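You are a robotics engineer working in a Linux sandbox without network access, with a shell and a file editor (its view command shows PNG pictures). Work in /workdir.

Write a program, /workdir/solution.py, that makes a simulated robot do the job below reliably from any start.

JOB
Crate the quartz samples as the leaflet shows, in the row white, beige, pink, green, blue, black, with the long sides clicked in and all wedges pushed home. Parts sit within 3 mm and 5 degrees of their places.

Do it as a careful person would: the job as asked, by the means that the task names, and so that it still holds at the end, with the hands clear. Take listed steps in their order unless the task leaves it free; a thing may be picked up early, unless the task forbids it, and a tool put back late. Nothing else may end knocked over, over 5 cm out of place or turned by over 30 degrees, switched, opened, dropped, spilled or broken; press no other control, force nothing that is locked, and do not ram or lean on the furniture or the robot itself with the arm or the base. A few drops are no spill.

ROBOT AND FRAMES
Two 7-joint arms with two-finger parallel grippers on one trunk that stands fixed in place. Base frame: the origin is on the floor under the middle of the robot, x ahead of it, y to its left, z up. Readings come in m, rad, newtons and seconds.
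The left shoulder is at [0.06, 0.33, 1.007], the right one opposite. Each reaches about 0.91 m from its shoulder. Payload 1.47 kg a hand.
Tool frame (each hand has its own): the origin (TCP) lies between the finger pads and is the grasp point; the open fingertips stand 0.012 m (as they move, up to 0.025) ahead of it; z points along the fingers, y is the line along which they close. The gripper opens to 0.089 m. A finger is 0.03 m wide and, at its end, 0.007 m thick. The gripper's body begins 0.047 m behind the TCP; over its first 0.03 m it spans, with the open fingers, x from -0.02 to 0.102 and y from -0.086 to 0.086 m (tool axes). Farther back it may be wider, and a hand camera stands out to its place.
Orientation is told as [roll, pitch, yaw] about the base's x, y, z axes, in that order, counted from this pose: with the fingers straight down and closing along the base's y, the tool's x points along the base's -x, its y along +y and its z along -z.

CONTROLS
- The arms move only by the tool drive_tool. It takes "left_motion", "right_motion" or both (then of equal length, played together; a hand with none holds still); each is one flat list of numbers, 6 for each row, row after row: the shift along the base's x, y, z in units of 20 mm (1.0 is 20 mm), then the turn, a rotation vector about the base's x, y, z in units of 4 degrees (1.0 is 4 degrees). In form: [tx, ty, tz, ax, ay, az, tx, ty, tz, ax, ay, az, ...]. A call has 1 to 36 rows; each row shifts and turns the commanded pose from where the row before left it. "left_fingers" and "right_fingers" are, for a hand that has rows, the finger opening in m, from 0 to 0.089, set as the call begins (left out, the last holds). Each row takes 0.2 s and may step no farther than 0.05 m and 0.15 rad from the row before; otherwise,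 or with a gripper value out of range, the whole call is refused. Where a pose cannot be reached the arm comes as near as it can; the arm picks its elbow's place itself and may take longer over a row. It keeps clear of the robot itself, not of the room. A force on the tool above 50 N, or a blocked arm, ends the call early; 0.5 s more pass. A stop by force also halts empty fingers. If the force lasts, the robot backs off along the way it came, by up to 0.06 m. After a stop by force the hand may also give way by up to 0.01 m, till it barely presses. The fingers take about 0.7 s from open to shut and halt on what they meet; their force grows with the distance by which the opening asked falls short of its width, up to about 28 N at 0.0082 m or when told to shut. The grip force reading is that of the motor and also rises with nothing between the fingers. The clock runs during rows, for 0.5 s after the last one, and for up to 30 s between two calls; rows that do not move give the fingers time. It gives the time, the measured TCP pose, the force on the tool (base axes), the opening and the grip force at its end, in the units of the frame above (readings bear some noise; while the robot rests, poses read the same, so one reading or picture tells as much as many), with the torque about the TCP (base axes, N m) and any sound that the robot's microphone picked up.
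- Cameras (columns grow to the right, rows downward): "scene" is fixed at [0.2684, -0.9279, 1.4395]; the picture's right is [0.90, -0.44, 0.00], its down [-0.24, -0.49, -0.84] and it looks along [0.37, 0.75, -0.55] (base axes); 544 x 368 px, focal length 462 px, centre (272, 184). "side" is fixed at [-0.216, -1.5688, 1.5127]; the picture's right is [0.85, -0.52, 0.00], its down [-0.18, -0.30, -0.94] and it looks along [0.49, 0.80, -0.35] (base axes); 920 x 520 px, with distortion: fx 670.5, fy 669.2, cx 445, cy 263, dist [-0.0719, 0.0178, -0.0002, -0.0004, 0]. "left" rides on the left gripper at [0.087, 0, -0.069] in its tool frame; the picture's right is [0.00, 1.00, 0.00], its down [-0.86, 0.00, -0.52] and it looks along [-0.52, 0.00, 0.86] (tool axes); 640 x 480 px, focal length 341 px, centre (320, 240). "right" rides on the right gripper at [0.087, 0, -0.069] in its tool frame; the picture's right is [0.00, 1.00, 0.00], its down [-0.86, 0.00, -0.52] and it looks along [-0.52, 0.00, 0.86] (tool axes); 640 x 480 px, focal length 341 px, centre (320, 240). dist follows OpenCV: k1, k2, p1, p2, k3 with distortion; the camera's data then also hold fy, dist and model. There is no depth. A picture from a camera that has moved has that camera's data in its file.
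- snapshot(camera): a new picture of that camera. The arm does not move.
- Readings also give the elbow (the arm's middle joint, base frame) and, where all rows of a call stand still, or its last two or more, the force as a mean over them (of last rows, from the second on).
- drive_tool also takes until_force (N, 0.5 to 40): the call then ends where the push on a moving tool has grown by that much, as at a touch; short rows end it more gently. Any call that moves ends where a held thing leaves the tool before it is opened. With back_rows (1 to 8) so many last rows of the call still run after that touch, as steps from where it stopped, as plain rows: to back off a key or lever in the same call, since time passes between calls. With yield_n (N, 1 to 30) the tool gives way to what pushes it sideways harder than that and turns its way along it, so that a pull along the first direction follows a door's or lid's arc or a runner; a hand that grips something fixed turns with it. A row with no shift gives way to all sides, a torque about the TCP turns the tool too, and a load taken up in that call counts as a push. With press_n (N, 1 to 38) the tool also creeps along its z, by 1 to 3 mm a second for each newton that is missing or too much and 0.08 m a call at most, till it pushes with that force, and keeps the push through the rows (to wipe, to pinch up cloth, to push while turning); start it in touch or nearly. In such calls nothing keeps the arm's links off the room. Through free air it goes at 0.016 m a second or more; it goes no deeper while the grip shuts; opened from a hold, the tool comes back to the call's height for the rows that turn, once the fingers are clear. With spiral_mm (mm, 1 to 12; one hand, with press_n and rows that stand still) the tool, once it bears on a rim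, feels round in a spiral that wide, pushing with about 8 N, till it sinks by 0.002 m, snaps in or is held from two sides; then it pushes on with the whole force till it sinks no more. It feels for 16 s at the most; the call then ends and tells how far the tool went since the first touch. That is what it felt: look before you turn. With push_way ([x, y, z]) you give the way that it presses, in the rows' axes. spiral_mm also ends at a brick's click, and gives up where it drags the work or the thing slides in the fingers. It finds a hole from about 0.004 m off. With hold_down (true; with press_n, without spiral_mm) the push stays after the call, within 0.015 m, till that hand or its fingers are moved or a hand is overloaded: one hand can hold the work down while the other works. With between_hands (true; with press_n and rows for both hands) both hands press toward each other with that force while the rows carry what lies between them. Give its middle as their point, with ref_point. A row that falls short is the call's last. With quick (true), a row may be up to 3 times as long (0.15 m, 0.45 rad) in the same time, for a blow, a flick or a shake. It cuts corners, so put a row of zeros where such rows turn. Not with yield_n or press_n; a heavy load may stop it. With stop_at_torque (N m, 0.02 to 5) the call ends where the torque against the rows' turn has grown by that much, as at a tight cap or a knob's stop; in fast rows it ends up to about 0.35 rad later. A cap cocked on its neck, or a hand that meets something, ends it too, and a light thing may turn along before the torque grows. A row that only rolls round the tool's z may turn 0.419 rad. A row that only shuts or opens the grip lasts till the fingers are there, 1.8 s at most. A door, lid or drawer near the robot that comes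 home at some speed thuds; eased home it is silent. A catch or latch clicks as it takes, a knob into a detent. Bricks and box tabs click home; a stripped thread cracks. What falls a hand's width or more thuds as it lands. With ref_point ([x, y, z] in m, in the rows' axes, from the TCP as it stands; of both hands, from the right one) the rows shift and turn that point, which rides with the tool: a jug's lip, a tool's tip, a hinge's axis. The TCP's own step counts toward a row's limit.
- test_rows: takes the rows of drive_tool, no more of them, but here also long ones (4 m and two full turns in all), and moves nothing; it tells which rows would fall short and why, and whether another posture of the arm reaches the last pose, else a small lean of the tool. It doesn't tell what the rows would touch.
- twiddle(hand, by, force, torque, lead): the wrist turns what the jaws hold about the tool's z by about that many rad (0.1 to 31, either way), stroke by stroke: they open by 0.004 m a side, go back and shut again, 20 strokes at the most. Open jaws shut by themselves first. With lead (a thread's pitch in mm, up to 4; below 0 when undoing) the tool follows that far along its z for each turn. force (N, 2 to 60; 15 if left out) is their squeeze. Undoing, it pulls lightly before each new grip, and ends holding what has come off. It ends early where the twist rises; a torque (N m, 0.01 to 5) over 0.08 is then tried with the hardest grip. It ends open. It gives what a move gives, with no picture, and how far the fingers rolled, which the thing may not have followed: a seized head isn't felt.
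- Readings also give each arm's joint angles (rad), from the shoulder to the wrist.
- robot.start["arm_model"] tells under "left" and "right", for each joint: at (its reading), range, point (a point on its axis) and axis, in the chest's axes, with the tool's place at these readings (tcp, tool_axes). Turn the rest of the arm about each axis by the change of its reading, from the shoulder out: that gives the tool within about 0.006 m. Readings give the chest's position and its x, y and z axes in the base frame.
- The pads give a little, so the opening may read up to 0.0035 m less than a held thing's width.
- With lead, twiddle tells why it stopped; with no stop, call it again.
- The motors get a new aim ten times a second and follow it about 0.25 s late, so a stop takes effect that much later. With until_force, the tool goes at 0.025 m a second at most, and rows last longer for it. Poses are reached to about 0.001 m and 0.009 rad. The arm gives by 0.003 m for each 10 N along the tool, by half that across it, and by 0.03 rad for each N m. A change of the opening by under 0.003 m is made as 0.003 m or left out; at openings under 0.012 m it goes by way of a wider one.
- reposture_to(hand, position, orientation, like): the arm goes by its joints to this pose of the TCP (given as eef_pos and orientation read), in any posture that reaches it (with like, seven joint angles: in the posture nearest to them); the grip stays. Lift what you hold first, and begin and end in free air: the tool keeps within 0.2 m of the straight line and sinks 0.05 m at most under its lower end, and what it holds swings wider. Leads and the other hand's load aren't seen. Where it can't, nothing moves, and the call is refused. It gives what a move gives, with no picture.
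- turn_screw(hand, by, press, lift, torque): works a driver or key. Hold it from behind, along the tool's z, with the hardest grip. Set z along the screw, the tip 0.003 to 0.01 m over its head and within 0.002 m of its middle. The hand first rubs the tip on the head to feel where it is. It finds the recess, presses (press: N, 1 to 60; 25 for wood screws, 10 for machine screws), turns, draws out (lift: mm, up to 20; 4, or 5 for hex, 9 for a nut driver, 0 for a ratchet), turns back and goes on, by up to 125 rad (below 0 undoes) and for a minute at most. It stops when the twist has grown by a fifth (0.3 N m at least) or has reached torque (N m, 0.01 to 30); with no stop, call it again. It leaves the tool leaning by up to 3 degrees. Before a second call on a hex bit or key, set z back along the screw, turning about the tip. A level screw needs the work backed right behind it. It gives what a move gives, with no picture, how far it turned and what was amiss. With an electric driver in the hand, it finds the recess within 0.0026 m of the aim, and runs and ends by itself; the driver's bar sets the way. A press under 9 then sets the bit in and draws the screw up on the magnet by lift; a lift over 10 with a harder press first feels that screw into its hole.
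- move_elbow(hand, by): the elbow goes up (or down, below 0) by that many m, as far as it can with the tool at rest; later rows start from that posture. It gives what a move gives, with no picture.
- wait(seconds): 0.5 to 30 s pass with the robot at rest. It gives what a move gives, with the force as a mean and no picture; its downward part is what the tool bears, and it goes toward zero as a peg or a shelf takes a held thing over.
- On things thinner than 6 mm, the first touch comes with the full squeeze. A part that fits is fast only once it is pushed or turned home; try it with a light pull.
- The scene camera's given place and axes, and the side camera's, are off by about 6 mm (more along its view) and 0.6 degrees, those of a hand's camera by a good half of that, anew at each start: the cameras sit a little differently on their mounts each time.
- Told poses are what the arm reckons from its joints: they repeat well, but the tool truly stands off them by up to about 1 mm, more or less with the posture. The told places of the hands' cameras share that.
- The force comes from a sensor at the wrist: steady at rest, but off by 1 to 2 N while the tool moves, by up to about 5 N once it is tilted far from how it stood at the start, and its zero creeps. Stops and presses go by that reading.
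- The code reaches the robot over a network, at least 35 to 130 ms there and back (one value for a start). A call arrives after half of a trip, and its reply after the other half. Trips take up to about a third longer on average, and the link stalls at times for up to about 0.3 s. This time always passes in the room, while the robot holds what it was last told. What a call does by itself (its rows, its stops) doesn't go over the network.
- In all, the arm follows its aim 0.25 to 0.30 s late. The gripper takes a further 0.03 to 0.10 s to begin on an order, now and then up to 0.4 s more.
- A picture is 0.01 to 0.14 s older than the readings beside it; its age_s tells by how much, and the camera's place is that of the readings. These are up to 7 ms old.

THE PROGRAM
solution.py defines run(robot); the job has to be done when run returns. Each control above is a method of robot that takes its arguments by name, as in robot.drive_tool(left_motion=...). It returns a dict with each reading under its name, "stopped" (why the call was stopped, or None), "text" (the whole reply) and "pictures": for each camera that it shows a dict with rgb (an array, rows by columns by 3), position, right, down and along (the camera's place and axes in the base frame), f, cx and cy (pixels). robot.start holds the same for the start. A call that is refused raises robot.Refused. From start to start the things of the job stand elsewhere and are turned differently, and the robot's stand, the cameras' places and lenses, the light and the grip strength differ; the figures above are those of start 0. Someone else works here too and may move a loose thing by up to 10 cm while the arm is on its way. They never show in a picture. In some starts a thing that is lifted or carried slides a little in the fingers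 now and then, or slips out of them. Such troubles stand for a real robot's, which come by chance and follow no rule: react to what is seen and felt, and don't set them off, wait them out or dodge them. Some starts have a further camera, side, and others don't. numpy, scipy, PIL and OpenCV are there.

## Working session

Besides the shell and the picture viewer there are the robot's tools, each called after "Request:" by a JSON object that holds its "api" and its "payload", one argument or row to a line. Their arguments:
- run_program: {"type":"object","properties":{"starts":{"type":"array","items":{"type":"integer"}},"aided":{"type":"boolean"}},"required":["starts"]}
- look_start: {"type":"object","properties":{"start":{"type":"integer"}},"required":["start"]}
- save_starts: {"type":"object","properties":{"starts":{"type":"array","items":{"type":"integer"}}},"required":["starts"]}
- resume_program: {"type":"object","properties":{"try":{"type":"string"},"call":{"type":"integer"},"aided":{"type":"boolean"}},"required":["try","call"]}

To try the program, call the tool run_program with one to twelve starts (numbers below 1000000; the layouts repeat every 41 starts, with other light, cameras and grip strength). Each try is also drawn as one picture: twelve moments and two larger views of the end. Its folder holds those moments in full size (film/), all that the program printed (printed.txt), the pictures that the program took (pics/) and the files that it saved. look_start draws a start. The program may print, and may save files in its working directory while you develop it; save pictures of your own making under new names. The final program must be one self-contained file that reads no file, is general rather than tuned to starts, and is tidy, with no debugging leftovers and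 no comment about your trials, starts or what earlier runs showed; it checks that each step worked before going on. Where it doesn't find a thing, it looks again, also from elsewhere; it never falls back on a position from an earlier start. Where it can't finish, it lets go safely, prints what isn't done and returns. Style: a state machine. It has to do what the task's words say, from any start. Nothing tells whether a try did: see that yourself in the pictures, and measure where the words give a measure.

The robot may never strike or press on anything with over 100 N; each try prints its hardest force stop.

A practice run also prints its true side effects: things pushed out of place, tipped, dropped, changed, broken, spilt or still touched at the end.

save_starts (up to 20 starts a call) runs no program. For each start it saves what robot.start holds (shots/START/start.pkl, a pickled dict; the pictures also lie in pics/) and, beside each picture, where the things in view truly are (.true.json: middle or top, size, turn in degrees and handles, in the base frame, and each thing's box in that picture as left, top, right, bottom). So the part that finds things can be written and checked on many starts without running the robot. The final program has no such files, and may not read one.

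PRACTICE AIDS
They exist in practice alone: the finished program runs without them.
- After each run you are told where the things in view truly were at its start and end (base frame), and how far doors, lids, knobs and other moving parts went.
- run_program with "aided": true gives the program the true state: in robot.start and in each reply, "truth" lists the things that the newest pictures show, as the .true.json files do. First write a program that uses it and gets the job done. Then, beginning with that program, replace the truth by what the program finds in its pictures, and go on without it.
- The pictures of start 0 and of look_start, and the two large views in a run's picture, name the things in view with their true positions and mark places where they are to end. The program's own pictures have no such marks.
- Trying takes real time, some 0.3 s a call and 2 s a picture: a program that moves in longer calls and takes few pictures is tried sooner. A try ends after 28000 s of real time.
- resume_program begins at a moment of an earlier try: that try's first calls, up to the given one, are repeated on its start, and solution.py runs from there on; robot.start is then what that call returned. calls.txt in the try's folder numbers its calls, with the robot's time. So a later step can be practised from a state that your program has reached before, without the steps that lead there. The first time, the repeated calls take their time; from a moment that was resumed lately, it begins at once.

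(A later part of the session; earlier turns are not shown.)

```bash
cd /workdir; cp runs/049_start503/solution.py solution.py; wc -l solution.py; sed -n 1,400p src/h_job.py
```

```text
2573 solution.py

# --------------------------------------------------------------------------
# Moving about and looking
# --------------------------------------------------------------------------

class Trouble(Exception):
    """A step did not work."""


class NoWay(Trouble):
    """There is no free way to a pose; nothing has moved."""


class Worker:
    """Both arms, their cameras, and the scene that they move in."""

    def __init__(self, robot):
        self.robot = robot
        self.arms = left, right = Arm(robot, "left"), Arm(robot, "right")
        left.partner, right.partner = right, left
        self.scene = None

    def picture(self, arm, data):
        blinds = [finger_boxes(arm.width).grown(2 * MM).at(arm.pose), arm.partner.boxes()]
        return Picture(data, arm, Boxes.joined(blinds))

    def look(self, arm):
        picture = self.picture(arm, self.robot.snapshot(camera=arm.name)["pictures"][arm.name])
        arm.agree_with(picture)
        return picture

    def obstacles(self, arm):
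        return Boxes.joined([self.scene.obstacles(arm.held), arm.partner.boxes().grown(0.02)])

    def route(self, arm, goal, width, rounds):
        """A free way for the hand and for what it holds, even if that slides down on the way."""
        hand = [hand_boxes(round(width, 3))]
        for sag in (0, arm.held.kind.hover * MM - Router.MARGIN) if arm.held else ():
            hand.append(arm.held.kind.shape.boxes.at(inverse(arm.pose) @ shifted(arm.held_pose(), -sag * UP)))
        return Router(arm, Boxes.joined(hand), self.obstacles(arm), arm.pose, goal).find(rounds)

    def travel(self, arm, goal, fingers=None, rounds=400):
        """Go to a pose; the fingers narrow before the hand leaves, and widen when it has arrived."""
        arm.raise_elbow()
        narrow = fingers is not None and bool(fingers < arm.width - 3 * MM)
        poses = self.route(arm, goal, fingers if narrow else arm.width, rounds)
        if poses is None:
            raise NoWay("there is no free way")
        if not arm.follow([arm.pose] * 2 * narrow + poses, rest=1, fingers=fingers if narrow else None):
            raise Trouble(f"stopped on the way: {arm.stopped}")
        arm.fell_short = not arm.is_at(goal, 6 * MM)
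        if arm.fell_short:
            raise Trouble("the arm fell short")
        if fingers is not None and fingers > arm.width + 2 * MM:
            arm.rest(2, fingers=fingers)

    def straighten(self, arm):
        """Rise clear of things and take up the easy posture again."""
        arm.fell_short = False
        arm.nudge(np.r_[0.04 * unit(arm.shoulder - arm.pose[:3, 3])[:2], max(1.1 - arm.pose[2, 3], 0)], pace=0.015)
        arm.reposture(shifted(arm.parking, 0.08 * UP))

    def park(self, arm):
        if not arm.is_at(arm.parking, 0.03):
            self.travel(arm, arm.parking)
        if arm.is_twisted():
            arm.reposture(arm.parking)

    def take_turn(self, arm):
        """Get the other arm out of the way, unless it holds something out, and this one into a good posture."""
        if not arm.partner.held:
            self.park(arm.partner)
        if arm.is_twisted():
            self.park(arm)

    def views(self, arm, target, distances, asides=(0, -22, 22)):
        """Free tool poses from which the arm's camera sees a target, the steepest and easiest first."""
        obstacles, solids = self.obstacles(arm), self.scene.solids().grown(-2 * MM)
        views = [view for view in viewpoints(arm, target, distances, asides)
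                 if arm.boxes(view, hand_boxes(WIDE_OPEN)).clearance(obstacles) > 0.012]
        return sorted(views, key=lambda view: slope_of_view(view, target) + 0.3 * abs(arm.roll(view))
                      + solids.hide((view @ CAMERA_IN_TOOL)[:3, 3], target[None], 0.02)[0])

    def look_at(self, target, distances, count=1, arm=None):
        """Pictures of a target from as different sides as the nearer arm can manage."""
        arm = arm or min(self.arms, key=lambda arm: np.linalg.norm(arm.shoulder - target))
        self.take_turn(arm)
        views = self.views(arm, target, distances)
        views = views[:1] + [view for view in views[1:] if slope_of_view(view, target) < 42 * DEG]
        chosen = views[:1]
        for _ in range(min(count, len(views)) - 1):
            chosen.append(max(views, key=lambda view: min(np.linalg.norm(view[:3, :3] - c[:3, :3]) for c in chosen)))
        pictures = []
        for view in sorted(chosen, key=lambda view: arm.roll(view) * np.sign(-arm.roll(arm.pose))):
            with contextlib.suppress(NoWay):
                self.travel(arm, view, WIDE_OPEN)
                pictures.append(self.look(arm))
        return pictures

    def look_across(self, holder):
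        """A picture, face on, of what one hand holds, by the other hand; none if that can't get there."""
        arm, part = holder.partner, holder.held
        points = apply(part.pose, part.kind.shape.points)
        screens = Boxes.joined([self.scene.solids(part), holder.boxes()])

        def worth(view):
            eye = (view @ CAMERA_IN_TOOL)[:3, 3]
            facing = min(abs(unit(eye - part.middle) @ holder.pose[:3, 1]), 0.8)
            return facing * np.mean(~screens.hide(eye, points)) / np.linalg.norm(eye - part.middle) ** 0.5

        views = self.views(arm, part.middle, (0.22, 0.28, 0.35), (0, -22, 22, -45, 45))
        for view in sorted(views, key=worth, reverse=True)[:6]:
            with contextlib.suppress(NoWay):
                self.travel(arm, view, WIDE_OPEN, 30)
                break
        else:
            return []
        picture = self.look(arm)
        self.park(arm)
        return [picture]

    def move_crate(self, pose):
        self.scene.move_crate(pose)

    def follow_crate(self, pictures):
        """Bring the crate's pose up to date; tell whether the pictures leave it without doubt."""
        fit = self.scene.fit_crate(pictures)
        self.debug("crate", pictures, None, self.scene.crate, fit)  # DEV
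        if fit.count > 60 and fit.share > 0.42:
            self.move_crate(fit.pose)
        return fit.count <= 60 or fit.share > 0.42

    def line_up(self, picture):
        """Take out the small difference between the hands' cameras, so that a picture agrees on where the crate is."""
        fit = self.scene.fit_crate([picture])
        self.debug("crate across", [picture], None, self.scene.crate, fit)  # DEV
        if fit.count > 60 and fit.share > 0.42:
            if distance_between(fit.pose, self.scene.crate) < 3.5 * MM:
                picture.told = self.scene.crate @ inverse(fit.pose) @ picture.told
            else:
                self.move_crate(fit.pose)

    def refit(self, part, pictures, slack, spans=(10, 6, 4, 2.5, 1.5, 1.5)):
        """Fit a part near where it should be; long edges match even if it has slid far along them."""
        shape, solids = part.kind.shape, self.scene.solids(part)
        fit = fit_edges(shape, part.pose, pictures, solids, slack, spans)
        may_slide = part.kind is SAMPLE or len(pictures) > 1 and (part.kind is BATTEN or part.sunk)
        if may_slide and not part.astray:
            slid = fit_along(shape, fit.pose, pictures, solids, slack)
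            fit = slid if slid.share > fit.share + 0.03 else fit
        self.debug("part", pictures, part, part.pose, fit)  # DEV
        return fit

    def debug(self, *args):  # DEV
        pass  # DEV


# --------------------------------------------------------------------------
# The job, as a state machine: each state does its step and returns the next state
# --------------------------------------------------------------------------

SURVEY = [((-70, 160), (140, 130), (120, 430), (-70, 450)), ((-70, -140), (150, -130), (20, -430))]
WHOLE_BENCH = (0, 0, 0.34, 0.64)
TRIES = 12                 # for each seat
PECKS = [(0, 0), (0, 0.7), (0, -0.7), (1, 0), (-1, 0), (0, 1.5), (0, -1.5),    # mm along and across a seat
         (0.9, 0.9), (-0.9, -0.9), (0.9, -0.9), (-0.9, 0.9), (2.4, 0), (-2.4, 0)]
WEDGE_WAY = [(-WEDGE.sunk_in - 3, 2.5, 0.004), (-18, 0.8, 0.003),               # mm along and above a seat, and pace
             (-4, 0.2, 0.003), (3.5, 0, 0.001)]


class Job(Worker):
    def __init__(self, robot):
        super().__init__(robot)
        self.seats = leaflet_steps()
        self.plan = None
        self.pictures = []
        self.last_seen = None      # where to begin a search
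        self.searches = 0
        self.inspection_due = False

    def waiting(self):
        """The seats that are next in the leaflet's order and take like parts."""
        seats = [seat for seat in self.seats if not seat.part]
        return [seat for seat in seats if (seat.kind, seat.colour) == (seats[0].kind, seats[0].colour)]

    def step(self):
        """The seat against which troubles count."""
        return (self.waiting() or self.seats[-1:])[0]

    def run(self, state=None):
        state = state or self.get_ready
        while state:
            try:
                state = state()
            except Exception as trouble:    # whatever went wrong, the hands have to end up free
                print(f"Trouble in {state.__name__}: {trouble}")
                print(*([] if isinstance(trouble, Trouble) else ["Traceback " + __import__("traceback").format_exc()[-330:]]))  # DEV
                print("   ^", self.robot.n)  # DEV
                self.step().tries += 1
                if self.plan:
                    self.plan.grip.cost += 1.5
                state = None if state == self.finish else self.finish if self.step().tries > TRIES + 2 else self.recover
        undone = ", ".join(str(seat) for seat in self.seats if not seat.part)
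        print(f"Not done: {undone}." if undone else "The samples are crated.")

    # ---- getting to know the bench

    def get_ready(self):
        """Find the base in the first pictures, or else from above the bench."""
        station = find_base([self.picture(arm, self.robot.start["pictures"][arm.name]) for arm in self.arms])
        for arm in self.arms:
            arm.reposture(arm.parking)
        near, _, right, left, top = BASE_REGION
        for y in (0, left / 2, right / 2):
            if station is None:
                self.scene = Scene(frame((near + 0.25, y, top)), np.eye(4), [])
                station = find_base(self.look_at(self.scene.at(50, 0, 0), (0.36, 0.42), 2))
        self.scene = None if station is None else Scene(station, station, [])
        if not self.scene:
            raise Trouble("the base doesn't show")
        return self.calibrate

    def calibrate(self):
        """Find how each camera sits on its mount, and make both arms agree on where the base is."""
        scene, stations, self.pictures = self.scene, [], []
        for arm, spots in zip(self.arms, SURVEY):
            pictures = self.look_at(scene.at(0, 0, 0), (0.23, 0.29), 5, arm)
            stations.append(calibrate(arm, pictures, scene.station))
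            if stations[-1] is None:
                raise Trouble("the base doesn't show well enough")
            scene.station = scene.crate = stations[0]
            shift = stations[0][:3, 3] - stations[-1][:3, 3] - arm.bias
            arm.bias = arm.bias + shift
            arm.shift_readings(shift)
            for x, y in spots:
                pictures += self.look_at(scene.at(x, y, BENCH_Z), (0.36, 0.42), 1, arm)
            self.pictures += pictures
        return self.survey

    def survey(self):
        scene, pictures = self.scene, self.pictures
        scene.leaflet = find_leaflet(pictures, scene.station)
        find_laid_out(scene, pictures, scene.region(*WHOLE_BENCH))
        name_colours(scene, pictures)
        scene.surveyed, self.pictures = True, []
        return self.search if any(map(scene.missing, KIT)) else self.go_on()

    def clear_the_way(self):
        """Bring nearer now what would be out of reach, or hemmed in, once the crate stands."""
        for kind in FETCHING_HOLDS:
            later = self.scene.foreseen(self.seats, kind)
            seats = [seat for seat in self.seats if seat.kind is kind]
            parts = [part for part in self.scene.parts if part.kind is kind]
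            plans = [plan for plan in match_up(later, self.arms, parts, seats) if plan.cost < AWKWARD]
            parts = [part for part in parts if all(plan.part is not part for plan in plans)]
            for part, seat in zip(parts, [seat for seat in seats if all(plan.seat is not seat for plan in plans)]):
                self.plan = None if part.fetched else plan_fetching(self.scene, later, self.arms, part, seat)
                if self.plan:
                    return self.approach
        return self.choose

    # ---- one part after the other

    def go_on(self):
        if self.step().tries >= TRIES:
            return self.finish
        if self.last_seen is not None or 0 < self.searches < 3:
            return self.search
        if any(part.astray for part in self.scene.parts):
            return self.rescue
        if self.inspection_due or not self.waiting():
            return self.inspect
        return self.choose if self.seats[0].part else self.clear_the_way

    def choose(self):
        """Plan the leaflet's next step."""
        seats = self.waiting()
        parts = [part for part in self.scene.parts if not part.seated and seats[0].takes(part)]
        if not parts:
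            return self.search
        plans = match_up(self.scene, self.arms, parts, seats)
        if not plans and seats[0].kind in FETCHING_HOLDS:
            plans = (plan_fetching(self.scene, self.scene, self.arms, part, seats[0]) for part in parts)
        self.plan = next(filter(None, plans), None)
        if not self.plan:
            parts[0].astray = True
            return self.rescue
        return self.approach

    def look_before_pick(self):
        """Go to where the hand starts to come in; give a picture from there, and the part's fit to it."""
        plan = self.plan
        self.travel(plan.arm, shifted(plan.pick, plan.run_up), plan.opening)
        pictures = [self.look(plan.arm)]
        return pictures, self.refit(plan.part, pictures, slack_of(plan.part, 4, 4))

    def approach(self):
        """Bring the hand close to the part and see exactly where it is; from above as well, if that leaves a doubt."""
        plan = self.plan
        arm, part = plan.arm, plan.part
        self.take_turn(arm)
        pictures, fit = self.look_before_pick()
        if part.sunk:
            in_doubt = not fit.is_sure(0.5) or distance_between(part.pose, fit.pose) > 2 * MM
        else:
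            in_doubt = fit.share > 0.4 and not fit.is_sure(0)
        if in_doubt and not part.astray:
            earlier, from_above = fit, self.look_at(part.middle, (0.22, 0.28), 2, arm)
            pictures, fit = self.look_before_pick()
            if fit.share > earlier.share - 0.12:    # else it has been moved since
                pictures += from_above
                fit = self.refit(part, pictures, slack_of(part, 4, 4))
        will_do = fit.share > 0.4 and (part.sought or part.astray)
        if will_do or fit.is_sure(0.45 if part.sunk or part.kind is LID else 0.6):
            moved, part.pose = np.linalg.norm(step_between(part.pose, fit.pose)[0]), fit.pose
            if moved > 0.02 and not part.astray:
                raise Trouble(f"the {part.kind.name} has been moved")
        elif arm.partner.held:
            self.check_hold(arm.partner)
        elif not (part.astray and fit.count < 12):
            self.lose(part)
            raise Trouble(f"the {part.kind.name} isn't seen where it was")
        part.sought = False
        return self.grip if plan.grip.width else self.shove

    def close_in(self):
        """Bring the fingers gently to their place at the part."""
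        plan = self.plan
        arm, start = plan.arm, shifted(plan.pick, plan.run_up)
        plan.part.misses += 1
        arm.follow([start, shifted(plan.pick, 0.04 * unit(plan.run_up))], pace=0.015)
        if not arm.follow([plan.pick], pace=0.005, until_force=4):
            arm.nudge(MM * unit(plan.run_up))
        if not arm.is_at(plan.pick, 4.5 * MM):
            self.back_off(f"the fingers met something on their way to the {plan.part.kind.name}")

    def back_off(self, why):
        """Leave a part that could not be taken; it may have moved."""
        plan = self.plan
        plan.arm.held = None
        plan.arm.rest(3, fingers=plan.opening)
        plan.arm.follow([shifted(plan.pick, plan.run_up)], pace=0.01)
        self.last_seen = None if plan.arm.partner.held else plan.part.middle
        raise Trouble(why)

    def grip(self):
        """Take the part, from where it rests or from the other hand."""
        plan = self.plan
        arm, part, giver = plan.arm, plan.part, plan.arm.partner
        self.close_in()
        arm.rest(3, fingers=0)
        if not -4 * MM < arm.width - plan.grip.width < max(2 * MM, plan.grip.span - plan.grip.width):
            self.back_off(f"the fingers didn't shut on the {part.kind.name}")
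        miss, taken = offset_from(plan.pick, arm.pose), arm.pose
        arm.held, arm.held_width, arm.snapped = part, arm.width, False
        arm.grasp = plan.grip.pose @ frame(miss[:3] * (1, 0, 1), miss[3:] * (0, 1, 0))
        if giver.held:
            self.let_go(giver, giver.width + 0.012)
            part.pose = arm.held_pose()
            self.park(giver)
        elif not arm.follow([shifted(taken, shift) for shift in lift_of(part, plan.grip)], pace=0.005, until_force=20):
            self.check_hold(arm)
            arm.follow([taken], pace=0.005, until_force=30)
            self.back_off(f"the {part.kind.name} doesn't come free")
        part.sunk, part.misses = 0, 0
        return self.carry

    def move_crate(self, pose):
        if self.plan and self.plan.seat:
            change = pose @ inverse(self.scene.crate)
            self.plan.goal, self.plan.entry = change @ self.plan.goal, change[:3, :3] @ self.plan.entry
        super().move_crate(pose)

    def see_hold(self, arm, in_doubt=False):
        """Look where the crate is and how the part sits in the hand.

        A hand's own camera sees its part edge on; if that may have slid, the other hand has a look.
        """
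        self.check_hold(arm)
        part, pictures = arm.held, [self.look(arm)]
        part.pose = arm.held_pose()
        self.follow_crate(pictures)

        def fits(margin):
            kept, slid = fit_in_hand(part.kind, part.pose, arm.grasp, pictures, self.scene.solids(part))
            apart = distance_between(kept.pose @ arm.grasp, slid.pose @ arm.grasp)
            return (slid, True) if apart > margin and slid.share > kept.share + 0.06 else (kept, False)

        fit, has_slid = fits(1.8 * MM)
        in_doubt = in_doubt or globals().get("ALWAYS")  # DEV
        if in_doubt or has_slid or fit.share < 0.4:
            pictures = self.look_across(arm) + pictures
            if len(pictures) == 1:
                return
            self.line_up(pictures[0])
            fit, has_slid = fits(1.3 * MM)
            print("   SLID" if has_slid else "      kept", self.robot.n, self.plan.seat)  # DEV
        self.debug("part", pictures, part, part.pose, fit)  # DEV
        if fit.share > 0.4:
            part.pose, arm.grasp = fit.pose, inverse(fit.pose) @ arm.pose
```

```bash
cd /workdir; sed -n 400,700p src/h_job.py
```

```text
            part.pose, arm.grasp = fit.pose, inverse(fit.pose) @ arm.pose

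    def carry(self):
        """Bring the part before its place."""
        plan = self.plan
        arm, part = plan.arm, plan.part
        self.travel(arm, shifted(plan.goal, plan.entry) @ arm.grasp)
        if plan.seat or part.astray:
            self.see_hold(arm, in_doubt=part.astray)
        if plan.handing:
            return self.hand_over
        if np.linalg.norm(step_between(arm.held_pose(), shifted(plan.goal, plan.entry))[0]) > 15 * MM:
            self.travel(arm, shifted(plan.goal, plan.entry) @ arm.grasp)
        return self.put_down if not plan.seat else self.push_in if part.kind is WEDGE else self.lower

    def level_axes(self):
        """Along the place, across it and up."""
        return frame(rotvec=(0, 0, yaw_of(self.plan.goal)))[:3, :3]

    def hold_at(self, along, across, height):
        """The tool's pose with the held part so many mm off its place."""
        return shifted(self.plan.goal, self.level_axes() @ (along, across, height) * MM) @ self.plan.arm.grasp

    def off_place(self):
        """By how many mm the held part is off its place: along, across and above it."""
        arm = self.plan.arm
        self.check_hold(arm)
        print("   at", np.round(offset_from(self.plan.goal, arm.held_pose()) / np.repeat([MM, DEG], 3), 1))  # DEV
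        return step_between(self.plan.goal, arm.held_pose())[0] @ self.level_axes() / MM

    def press(self, forces, is_done):
        """Press the held part down harder and harder, giving way to the sides, till that has done its work."""
        arm = self.plan.arm
        for force in forces:
            if not is_done():
                arm.rest(8, press_n=force, yield_n=2, push_way=[0, 0, -1])
                self.off_place()  # DEV
        arm.rest(4, press_n=2, yield_n=2, push_way=[0, 0, -1])

    def sink(self, enough):
        """Lower the part to within so many mm of its place.

        Where it bears on a rim, lift it and try a little aside; where it has engaged but binds, press it on.
        """
        arm, kind = self.plan.arm, self.plan.part.kind
        rim = self.plan.entry[2] / MM - kind.hover
        for aside in PECKS:
            arm.follow([self.hold_at(*aside, rim + 8), self.hold_at(*aside, -4)], pace=0.004, until_force=6)
            if self.off_place()[2] > enough and aside in PECKS[::7]:
                self.see_hold(arm, in_doubt=True)
            if self.plan.seat and 1.2 < self.off_place()[2] < kind.binds:
                self.press((10, 14, 18, 22, 26, 30), lambda: self.off_place()[2] < 0.5)
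            height = self.off_place()[2]
            if height <= enough:
                return
            print("peck", self.robot.n, self.plan.seat, round(height, 1))  # DEV
            rim = min(rim, height)
            arm.nudge(8 * MM * UP, pace=0.004)
        raise Trouble(f"the {kind.name} doesn't go in")

    def put_down(self):
        """Set the part down on the bench, or in a stand."""
        plan = self.plan
        part = plan.part
        self.sink(8)
        self.let_go(plan.arm, min(plan.grip.span + 0.01, plan.opening))
        part.pose, part.fetched = shifted(plan.goal, (part.pose - plan.goal)[:3, 3] * (1, 1, 0)), not part.astray
        take_stock(part, self.scene)
        fit = self.refit(part, [self.look(plan.arm)], slack_of(part, 8, 15))
        if fit.share > 0.4:
            part.pose = fit.pose
        return self.go_on()

    def lower(self):
        self.sink(self.plan.part.kind.proud)
        return self.click_in if self.plan.part.kind is SIDE else self.release

    def click_in(self):
        """Press a long side down till it is heard to snap in."""
        arm = self.plan.arm
        self.press((16, 24, 31, 38, 38), lambda: arm.snapped)
        if not arm.snapped:
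            raise Trouble(f"the {self.plan.seat} doesn't click in")
        return self.release

    def push_in(self):
        """Slide a wedge through its lug till its head meets the lug; more would only shove the crate."""
        arm = self.plan.arm
        for _ in range(3):
            for along, height, pace in WEDGE_WAY:
                if not arm.follow([self.hold_at(along, 0, height)], pace=pace, until_force=6):
                    break
            if abs(self.off_place()[0]) > 1.5:
                self.see_hold(arm, in_doubt=True)
            if self.off_place()[0] > -1.5:
                return self.release
            self.withdraw()
        raise Trouble(f"the {self.plan.seat} doesn't go home")

    def let_go(self, arm, opening):
        """Open the fingers and back away from the part."""
        part = arm.held
        part.pose, arm.held = arm.held_pose(), None
        arm.rest(3, fingers=opening)
        obstacles = [self.scene.obstacles(None if part.astray else part), arm.partner.boxes()]
        way = way_out(arm, arm.pose, opening, Boxes.joined(obstacles))[0]
        arm.nudge(0.03 * UP if way is None else way, pace=0.012, rest=1)

    def release(self):
        plan = self.plan
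        self.let_go(plan.arm, plan.grip.width + 0.006)
        plan.part.pose, plan.part.seated, plan.part.astray = plan.goal, True, False
        plan.seat.part = plan.part
        return self.check

    def sits_well(self, part, pictures, within=2.3 * MM):
        fit = self.refit(part, pictures, (3, 1, 1, 1, 1, 2), (8, 5, 3, 2, 1.5, 1.5))
        middle = frame(part.kind.shape.middle)
        miss = offset_from(part.pose @ middle, fit.pose @ middle)
        return (fit.is_sure(0.4) and np.linalg.norm(miss[:3]) < within and miss[2] < 1.4 * MM
                and np.linalg.norm(miss[3:]) < 4 * DEG
                and (part.kind is not BATTEN or pad_agreement(fit.pose, pictures, self.scene.solids(part)) > 0.5))

    def check(self):
        """See that the part sits in its place, from above as well if the first picture leaves a doubt."""
        arm, seat = self.plan.arm, self.plan.seat
        pictures = [self.look(arm)]
        if not (self.follow_crate(pictures) and self.sits_well(seat.part, pictures)):
            print("second look", self.robot.n, seat)  # DEV
            pictures = self.look_at(seat.part.middle, (0.22, 0.28), 2, arm)
            self.follow_crate(pictures)
            if seat.kind is not SIDE and not self.sits_well(seat.part, pictures):
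                self.unseat(seat, pictures)
        self.searches = 0
        self.inspection_due |= seat.kind is SAMPLE and self.step().kind is not SAMPLE
        return self.go_on()

    def inspect(self):
        """Look over the loose parts that lie open in the crate: the full row, after a trouble, and at the end."""
        filled = [seat for seat in self.seats if seat.part and seat.kind in (SAMPLE, BATTEN, LID, WEDGE)]
        seats = [seat for seat in filled if seat.kind is filled[-1].kind]
        if seats:
            pictures = self.look_at(np.mean([seat.part.middle for seat in seats], 0), (0.22, 0.28), 3)
            self.follow_crate(pictures)
            for seat in seats:
                if not self.sits_well(seat.part, pictures, 2.8 * MM):
                    self.unseat(seat, pictures)
        self.inspection_due = False
        return self.go_on() if self.waiting() else self.finish

    # ---- when things go wrong

    def check_hold(self, arm):
        if arm.has_dropped():
            raise Trouble(f"the {arm.held.kind.name} has left the fingers")

    def lose(self, part):
        self.scene.parts.remove(part)
        self.last_seen = part.middle

    def unseat(self, seat, pictures):
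        """Find where a part that is off its place sits, so that it can be taken up again."""
        part, seat.part = seat.part, None
        fit = fit_along(part.kind.shape, part.pose, pictures, self.scene.solids(part), (3, 2, 3, 2, 2, 4))
        part.pose, part.seated = fit.pose, False
        if part.kind is BATTEN:
            part.pose = rolled_by_pad(part.pose, pictures, self.scene.solids(part))
        take_stock(part, self.scene)
        if not fit.is_sure():
            self.lose(part)
        raise Trouble(f"the {seat} isn't in its place")

    def recover(self):
        """Get the hands free, so that the step can be tried anew."""
        if not (self.scene and self.scene.surveyed):
            return self.calibrate if self.scene else self.get_ready
        self.inspection_due = True
        for arm in self.arms:
            if arm.held and arm.has_dropped():
                arm.held.pose = arm.held_pose()
                self.lose(arm.held)
                arm.held = None
                arm.nudge(0.06 * UP, pace=0.012, until_force=10)
            if arm.held and arm is self.plan.arm:
                self.withdraw()
            if arm.fell_short:
                self.straighten(arm)
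        return self.put_away if any(arm.held for arm in self.arms) else self.go_on()

    def withdraw(self):
        """Draw the held part out of its seat, if it is there."""
        plan = self.plan
        along, across, height = self.off_place()
        back, _, up = plan.entry @ self.level_axes() / MM
        if back - 8 < along < 8 and abs(across) < 8 and -8 < height < up:
            plan.arm.follow([self.hold_at(min(along, back), across, z) for z in (height, up)], pace=0.008)

    def put_away(self):
        """Find a place for a part that a hand holds and can't seat."""
        arm = next(arm for arm in self.arms if arm.held)
        part, width = arm.held, arm.width + 2 * MM
        part.pose, part.astray = arm.held_pose(), True
        self.park(arm.partner)
        self.see_hold(arm, in_doubt=True)
        holding = Plan(arm, part, Grip(arm.grasp, width, 0, np.eye(4), width), 0, width + 0.006)
        plan = easiest([(0, holding)], ways_on(self.scene, self.arms, part, []))
        if not plan:
            raise Trouble(f"there is no place for the {part.kind.name}")
        self.plan = plan
        return self.carry

    def search(self):
        """Look for what has gone astray: round where it was last seen, else all over the bench."""
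        scene = self.scene
        self.searches += 1
        if self.searches > 5:
            return self.finish
        distances = ((0.36, 0.44), (0.27, 0.33))[self.searches % 2]
        if self.last_seen is not None:
            x, y, z = apply(inverse(scene.station), self.last_seen) / MM
            target, region = scene.at(x, y, (z + 2 * BENCH_Z) / 3), scene.region(x, y, 0.22, 0.22)
            near, far = sorted(self.arms, key=lambda arm: np.linalg.norm(arm.shoulder - target))
            pictures = self.look_at(target, distances, 4, near) + self.look_at(target, distances, 2, far)
        else:
            pictures = [picture for arm, spots in zip(self.arms, SURVEY) for x, y in spots
                        for picture in self.look_at(scene.at(x, y, BENCH_Z), distances, 2, arm)]
            region = scene.region(*WHOLE_BENCH)
        self.follow_crate(pictures)
        forget_moved(scene, pictures)
        for kind in filter(scene.missing, KIT):
            seats = [seat for seat in self.seats if not seat.part]
            find_anywhere(kind, scene, pictures, region, seats, FOUND - 0.02 * (self.searches - 1))
        name_colours(scene, pictures)
        if not any(map(scene.missing, KIT)):
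            self.searches = 0
        if self.searches != 1:
            self.last_seen = None
        return self.go_on()

    def seats_for(self, part):
        return [seat for seat in self.waiting() if seat.takes(part)]

    def rescue(self):
        """Plan how a part that has fallen is taken up again, or else shoved to where it can be."""
        scene = self.scene
        part = next(part for part in scene.parts if part.astray)
        self.step().tries += 1
        self.plan = (part.misses > 1 and plan_shoving(scene, self.arms, part)
                     or plan_rescue(scene, self.arms, part, self.seats_for(part))
                     or plan_shoving(scene, self.arms, part))
        if not self.plan:
            self.lose(part)
            raise Trouble(f"there is no way to take up the {part.kind.name}")
        return self.approach

    def hand_over(self):
        """Plan how the other hand takes the part that is held out."""
        giver, part = self.plan.arm, self.plan.part
        obstacles = Boxes.joined([self.scene.obstacles(part), giver.boxes().grown(HANDS_APART - 3 * MM)])
        takings = list(ways_to_take([giver.partner], part, upright_grips(part.kind), obstacles))
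        plan = easiest(takings, upright_aims(self.scene, part, self.seats_for(part)))
        if not plan:
            raise Trouble(f"the other hand can't take the {part.kind.name}")
        self.plan = plan
        return self.approach

    def shove(self):
        """Push a part along with the fingertips; it is then looked for anew."""
        plan = self.plan
        arm, back = plan.arm, unit(plan.entry)
        arm.rest(3, fingers=0)
        self.close_in()
        arm.nudge(-plan.entry - 5 * MM * back, pace=0.005, until_force=6)
        plan.part.pose = arm.pose @ inverse(plan.grip.pose)
        self.lose(plan.part)
        arm.follow([shifted(arm.pose, 6 * MM * back + share * plan.run_up) for share in (0, 1.5)], pace=0.01)
        return self.search

    def finish(self):
        """Set down what a hand may still hold, and take the hands away."""
        for arm in self.arms:
            if arm.held:
                arm.nudge((self.scene.bench - arm.pose[2, 3]) * UP, pace=0.005, until_force=3)
                self.let_go(arm, arm.width + 0.01)
        for arm in self.arms if self.scene else ():
            self.park(arm)


def run(robot):
    Job(robot).run()
```

```bash
cd /workdir; sed -n 1,300p src/c_vision.py
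```

```text
# --------------------------------------------------------------------------
# Vision
# --------------------------------------------------------------------------

WIDE_SPANS = (14, 9, 5, 3, 2, 1.5)     # pixels within which edges are sought, round by round, after a rough guess


class Picture:
    """One picture, with the camera's told pose and its arm's correction to it."""

    def __init__(self, data, arm, blinds):
        self.rgb = np.asarray(data["rgb"])
        self.height, self.width = self.rgb.shape[:2]
        self.told = np.eye(4)
        self.told[:3, :3] = Rotation.from_matrix(np.c_[data["right"], data["down"], data["along"]]).as_matrix()
        self.told[:3, 3] = data["position"]
        self.focal = data["f"]
        self.centre = np.array([data["cx"], data["cy"]]) - 0.5
        self.arm, self.blinds = arm, blinds
        self.smooth = cv2.GaussianBlur(self.rgb.astype(np.float32), (0, 0), 0.8)
        self.smooth /= np.percentile(self.smooth[::4, ::4].mean(2), 85)

    def red(self):
        red, green, blue = self.smooth.transpose(2, 0, 1)
        return red - green - np.maximum(green - blue, 0) > 0.26 * red + 0.02

    def blue(self):
        return self.smooth[..., 2] > 1.05 * self.smooth[..., 0]

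    def paper(self):
        return (self.smooth[..., 2] > 0.78 * self.smooth[..., 0]) & (self.smooth[..., 2] > 0.5)

    def lines(self):
        """End points of the straight edges in brightness and in hue."""
        red, green, blue = np.log(self.smooth + 0.08).transpose(2, 0, 1)
        layers = [np.clip(layer, 0, 255).astype(np.uint8) for layer in (110 * green + 205, 200 * (red - blue) + 80)]
        found = [cv2.createLineSegmentDetector().detect(layer)[0] for layer in layers]
        lines = np.concatenate([np.zeros((0, 1, 4))] + [some for some in found if some is not None]).reshape(-1, 2, 2)
        return lines[np.linalg.norm(lines[:, 1] - lines[:, 0], axis=1) > 14]

    def line_map(self):
        """For each pixel the direction of the straight edge through it; zero where there is none."""
        directions = np.zeros((self.height, self.width, 2), np.float32)
        for start, end in sorted(self.lines, key=lambda line: np.linalg.norm(line[1] - line[0])):
            sixteenths = np.round([16 * start, 16 * end]).astype(int).tolist()
            cv2.line(directions, *sixteenths, unit(end - start).tolist(), 2, shift=4)
        return directions

    @property
    def pose(self):
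        return shifted(self.told @ self.arm.mount, self.arm.bias)

    @property
    def eye(self):
        return self.pose[:3, 3]

    def project(self, points, pose=None):
        """Pixels and depths of points in the base frame."""
        local = apply(inverse(self.pose if pose is None else pose), points)
        return local[..., :2] / np.maximum(local[..., 2:], 1e-3) * self.focal + self.centre, local[..., 2]

    def contains(self, points, border=3):
        pixels, depth = self.project(points)
        last = np.array([self.width, self.height]) - 1
        return (depth > 0.02) & np.all((pixels >= border) & (pixels <= last - border), -1)

    def shows(self, points, obstacles):
        """Which points are in the frame and hidden neither by the obstacles nor by the robot."""
        seen = self.contains(points)
        seen[seen] = ~Boxes.joined([obstacles, self.blinds]).hide(self.eye, points[seen])
        return seen

    def rays(self, pixels):
        local = np.concatenate([(pixels - self.centre) / self.focal, np.ones_like(pixels[..., :1])], -1)
        return local @ self.pose[:3, :3].T

    def on_level(self, pixels, height):
        """Where the rays through pixels meet a level plane."""
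        rays = self.rays(np.atleast_2d(pixels))
        return self.eye + rays * (height - self.eye[2]) / np.minimum(rays[:, 2:], -1e-3)

    def sample(self, pixels):
        """Colours at a two-dimensional array of pixels."""
        return cv2.remap(self.smooth, np.float32(pixels), None, cv2.INTER_LINEAR, borderMode=cv2.BORDER_REPLICATE)

    def values(self, layer, points, obstacles):
        """What one of the picture's layers holds at those of the points that it shows."""
        columns, rows = np.round(self.project(points[self.shows(points, obstacles)])[0]).astype(int).T
        return getattr(self, layer)[rows, columns]


def visible_edges(picture, shape, pose, obstacles):
    """Indices of the shape's edge points that a picture should show."""
    points = apply(pose, shape.points)
    to_eye = unit(apply(inverse(pose), picture.eye) - shape.points)
    facing = np.einsum("nkj,nj->nk", shape.normals, to_eye).max(1) > 0.02
    across = np.abs((to_eye * shape.tangents).sum(1)) < 0.97
    index = np.nonzero(facing & across)[0]
    solid = Boxes.joined([obstacles, shape.boxes.grown(-0.25 * MM).at(pose)])
    return index[picture.shows(points[index], solid)]


def edge_lines(picture, shape, pose, index):
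    """Pixels of edge points, and unit normals of their edges in the picture."""
    pixels = picture.project(apply(pose, shape.points[index]))[0]
    along = unit(picture.project(apply(pose, shape.points[index] + MM * shape.tangents[index]))[0] - pixels)
    return pixels, np.c_[-along[:, 1], along[:, 0]]


def edge_strengths(picture, pixels, normals, span):
    """Strength of the edges that run the right way, every half pixel across each line."""
    offsets = np.arange(-span - 1.5, span + 1.51, 0.5)
    grid = pixels[:, None] + offsets[:, None] * normals[:, None]
    along = np.c_[normals[:, 1], -normals[:, 0]][:, None]
    before, middle, after = (picture.sample(grid + k * along) for k in (-1.0, 0.0, 1.0))
    profile = (before + middle + after) / 3
    across = np.linalg.norm(profile[:, 4:] - profile[:, :-4], axis=2)
    slant = np.linalg.norm(after - before, axis=2)[:, 2:-2]
    return offsets[2:-2], np.maximum(across - slant, 0)


def nearest_edges(picture, pixels, normals, span, faint=0.035):
    """For each line the offset of the likeliest edge across it, and its strength (0: none)."""
    offsets, strength = edge_strengths(picture, pixels, normals, span)
    left, middle, right = strength[:, :-2], strength[:, 1:-1], strength[:, 2:]
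    peaks = (middle >= left) & (middle > right) & (middle > faint)
    appeal = peaks * np.sqrt(np.minimum(middle, 0.4)) * np.exp(-(offsets[1:-1] / span) ** 2)
    rows, best = np.arange(len(pixels)), appeal.argmax(1)
    left, middle, right = left[rows, best], middle[rows, best], right[rows, best]
    finer = 0.25 * (left - right) / np.minimum(left - 2 * middle + right, -1e-6)
    return offsets[1:-1][best] + finer, middle * peaks[rows, best]


@dataclass
class Fit:
    pose: np.ndarray
    share: float           # of the visible edge points, the share that lie on an edge
    count: int             # edge points that should be visible
    doubt: np.ndarray      # standard deviations of the six freedoms

    def is_sure(self, share=0.45):
        """Whether enough edges match, and some of them fix the shape along its length."""
        return self.share > share and self.doubt[0] < 1.2 * MM


def fit_edges(shape, guess, pictures, obstacles, slack, spans=(6, 4, 2.5, 1.5, 1.5), pivot=None):
    """Move a shape till its edges lie on those of the pictures.

    slack gives how far (mm) and by how much (degrees) it may be off the guess, in the
    axes of a pivot (by default the shape's middle); a zero fixes that freedom.
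    """
    pivot = frame(shape.middle) if pivot is None else pivot
    slack = np.maximum(np.array(slack, float) * np.repeat([MM, DEG], 3), 1e-7)
    pose, share, count, matrix = guess, 0.0, 0, np.diag(slack ** -2)
    for turn, span in enumerate(spans):
        if turn in (0, 2):
            indices = [visible_edges(picture, shape, pose, obstacles) for picture in pictures]
        rows, misses, strengths = [], [], []
        for picture, index in zip(pictures, indices):
            if not len(index):
                continue
            pixels, normals = edge_lines(picture, shape, pose, index)
            miss, strength = nearest_edges(picture, pixels, normals, span)
            to_camera = inverse(picture.pose) @ pose
            local = apply(to_camera, shape.points[index])
            pull = np.c_[normals, -(normals * local[:, :2]).sum(1) / local[:, 2]] * picture.focal / local[:, 2:]
            pull = pull @ to_camera[:3, :3]
            rows.append(np.c_[pull @ pivot[:3, :3], np.cross(shape.points[index] - pivot[:3, 3], pull) @ pivot[:3, :3]])
            misses.append(miss)
            strengths.append(strength)
        if not rows:
            return Fit(guess, 0.0, 0, slack)
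        rows, misses, strengths = np.concatenate(rows), np.concatenate(misses), np.concatenate(strengths)
        drift, step = offset_from(guess @ pivot, pose @ pivot), np.zeros(6)
        for _ in range(5):
            weights = np.minimum(strengths / 0.15, 1) / (1 + ((misses - rows @ step) / (0.35 * span)) ** 2) ** 2
            matrix = (rows.T * weights) @ rows + np.diag(slack ** -2)
            step = np.linalg.solve(matrix, (rows.T * weights) @ misses - drift / slack ** 2)
        pose = pose @ pivot @ frame(step[:3], step[3:]) @ inverse(pivot)
        share = np.mean(np.minimum(strengths / 0.08, 1) * np.exp(-((misses - rows @ step) / 1.0) ** 2))
        count = len(misses)
    return Fit(pose, float(share), count, np.sqrt(np.diag(np.linalg.inv(matrix))))


def fit_along(shape, guess, pictures, obstacles, slack):
    """Fit a shape that may have slid some way along its length, or may lean in its slot."""
    reach, leans = (104, (0,)) if shape is BATTEN.shape else (48, (0, -4, 4))
    guesses = [guess @ spot(along, 0, 0) @ turned_about(10 * MM * UP, (lean * DEG, 0, 0))
               for along, lean in itertools.product(range(-reach, reach + 1, 4), leans)]
    return max((fit_edges(shape, guess, pictures, obstacles, slack) for guess in guesses), key=lambda fit: fit.share)


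def fit_in_hand(kind, pose, grasp, pictures, obstacles):
    """Two fits of a held part: as it was gripped, and as it may have slid down or turned between the fingers."""
    kept = fit_edges(kind.shape, pose, pictures, obstacles, (0.4, 0.3, 0.3, 0.1, 0.1, 0.2), (3, 2, 1.5, 1.5), grasp)
    closing = (pose @ grasp)[:3, 1]
    down = closing * closing[2] - UP

    def worth(fit):
        return fit.share * min(fit.count / (0.8 * kept.count + 1), 1)

    def best(rolls, slack):
        slips = itertools.product(np.arange(0, kind.hover, 3.5), (0, -3, 3, -7, 7, -12, 12), rolls)
        guesses = [shifted(pose @ grasp @ frame(rotvec=(roll * DEG, turn * DEG, 0)) @ inverse(grasp), drop * MM * down)
                   for drop, turn, roll in slips]
        return max((fit_edges(kind.shape, guess, pictures, obstacles, slack, (8, 5, 3, 2, 1.5, 1.5), grasp)
                    for guess in guesses), key=worth)

    slid = best((0,), (2.5, 0.4, 2.5, 0.1, 3, 0.2))
    if len(pictures) > 1 and slid.share < 0.42:
        rolled = best((0, -5, 5, -11, 11), (2.5, 2, 2.5, 3, 3, 3))
        slid = rolled if worth(rolled) > worth(slid) + 0.05 else slid
    print("   fit hand", len(pictures), round(kept.share, 2), kept.count, "slid", round(slid.share, 2), slid.count, np.round(offset_from(pose @ grasp, slid.pose @ grasp) / np.repeat([MM, DEG], 3), 1), "ACROSS" * (len(pictures) > 1))  # DEV
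    return kept, slid


def calibrate(arm, pictures, station):
    """Find how an arm's camera sits on its mount, and the base, from pictures of the base."""
    prior = np.repeat([4 * MM, 0.4 * DEG], 3)
    mount = offset_from(np.eye(4), arm.mount)
    for _ in range(2):
        seen = []
        for picture in pictures:
            fits = [fit_edges(BASE, station @ spot(x, y, 0), [picture], NOTHING, (10, 10, 5, 1, 1, 2), WIDE_SPANS)
                    for x, y in itertools.product((0, -6, 6, -12, 12), (0, -9, 9))]
            fit = max(fits, key=lambda fit: fit.share)
            if fit.share < 0.55:
                continue
            index = visible_edges(picture, BASE, fit.pose, NOTHING)
            pixels, normals = edge_lines(picture, BASE, fit.pose, index)
            miss, strength = nearest_edges(picture, pixels, normals, 1.5)
            good = strength > 0.06
            seen.append((picture, BASE.points[index][good], (pixels + miss[:, None] * normals)[good], normals[good]))
        if len(seen) < 3:
            return None

        def misses(values, start=station, seen=seen):
            base, camera = start @ frame(values[:3], (0, 0, values[3])), frame(values[4:7], values[7:])
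            errors = [((picture.project(apply(base, points), picture.told @ camera)[0] - found) * normals).sum(1)
                      for picture, points, found, normals in seen]
            return np.concatenate(errors + [values[4:] / prior])

        values = least_squares(misses, np.r_[np.zeros(4), mount], loss="soft_l1", f_scale=0.5, x_scale=MM).x
        station, mount = station @ frame(values[:3], (0, 0, values[3])), values[4:]
        arm.mount = frame(mount[:3], mount[3:])
    return station


def skin_values(pictures, layer, shape, pose, obstacles):
    """A layer's values on the visible faces of a shape."""
    solid = Boxes.joined([obstacles.grown(MM), shape.boxes.at(pose)])
    points = apply(pose, shape.skin)
    return np.concatenate([picture.values(layer, points, solid) for picture in pictures])


def pad_agreement(pose, pictures, obstacles):
    """The share of a batten's visible faces that are blue on its pad, and not blue on its wood."""
    solid = Boxes.joined([obstacles.grown(MM), BATTEN.shape.boxes.at(pose)])
    wood, pad = np.split(apply(pose, BATTEN.shape.skin), 2)
    agreed = np.concatenate([picture.values("blue", points, solid) == (points is pad)
                             for picture in pictures for points in (wood, pad)])
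    return agreed.mean() if len(agreed) else 1.0


def rolled_by_pad(pose, pictures, obstacles):
    """A batten's edges match about as well if it is rolled over; its pad tells how it lies."""
    guesses = [pose @ turned_about(height * MM * UP, (roll * DEG, 0, 0))
               for roll in (0, 90, 180, 270) for height in (5, 7.5, 10)]
    fits = [fit_edges(BATTEN.shape, guess, pictures, obstacles, (3, 2, 2, 1, 0.5, 0.5)) for guess in guesses]
    best = max(fits, key=lambda fit: fit.share + pad_agreement(fit.pose, pictures, obstacles))
    return pose if best.pose[:3, 2] @ pose[:3, 2] > 0.7 else best.pose


def edge_map(pictures, plane, obstacles):
    """Strength and doubled direction of the edges that the pictures agree on in a level plane."""
    total, views = np.zeros((3,) + plane.shape[:2], np.float32), np.zeros(plane.shape[:2], np.float32)
    coarse = plane[::3, ::3]
    for picture in pictures:
        seen = picture.shows(coarse.reshape(-1, 3), obstacles).reshape(coarse.shape[:2]).astype(np.uint8)
        if not seen.any():
            continue
        seen = cv2.resize(cv2.erode(seen, np.ones((2, 2))), views.shape[::-1], interpolation=cv2.INTER_NEAREST)
        view = cv2.GaussianBlur(picture.sample(picture.project(plane)[0]), (0, 0), 0.8)
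        dx, dy = cv2.Sobel(view, -1, 1, 0) / 8, cv2.Sobel(view, -1, 0, 1) / 8
        tensor = np.array([dx * dx + dy * dy, dx * dx - dy * dy, 2 * dx * dy]).sum(3)
        total += tensor / (tensor[0] + 0.0006) * seen
        views += seen
    return total[1:] / np.maximum(views, 1)


def top_face(shape, rest):
    """Points and directions along the outline of a resting shape's main top face, and its height."""
    points, normals = apply(rest, shape.points), shape.normals @ rest[:3, :3].T
    upward = normals[..., 2].max(1) > 0.99
    levels, counts = np.unique(points[upward, 2].round(4), return_counts=True)
```

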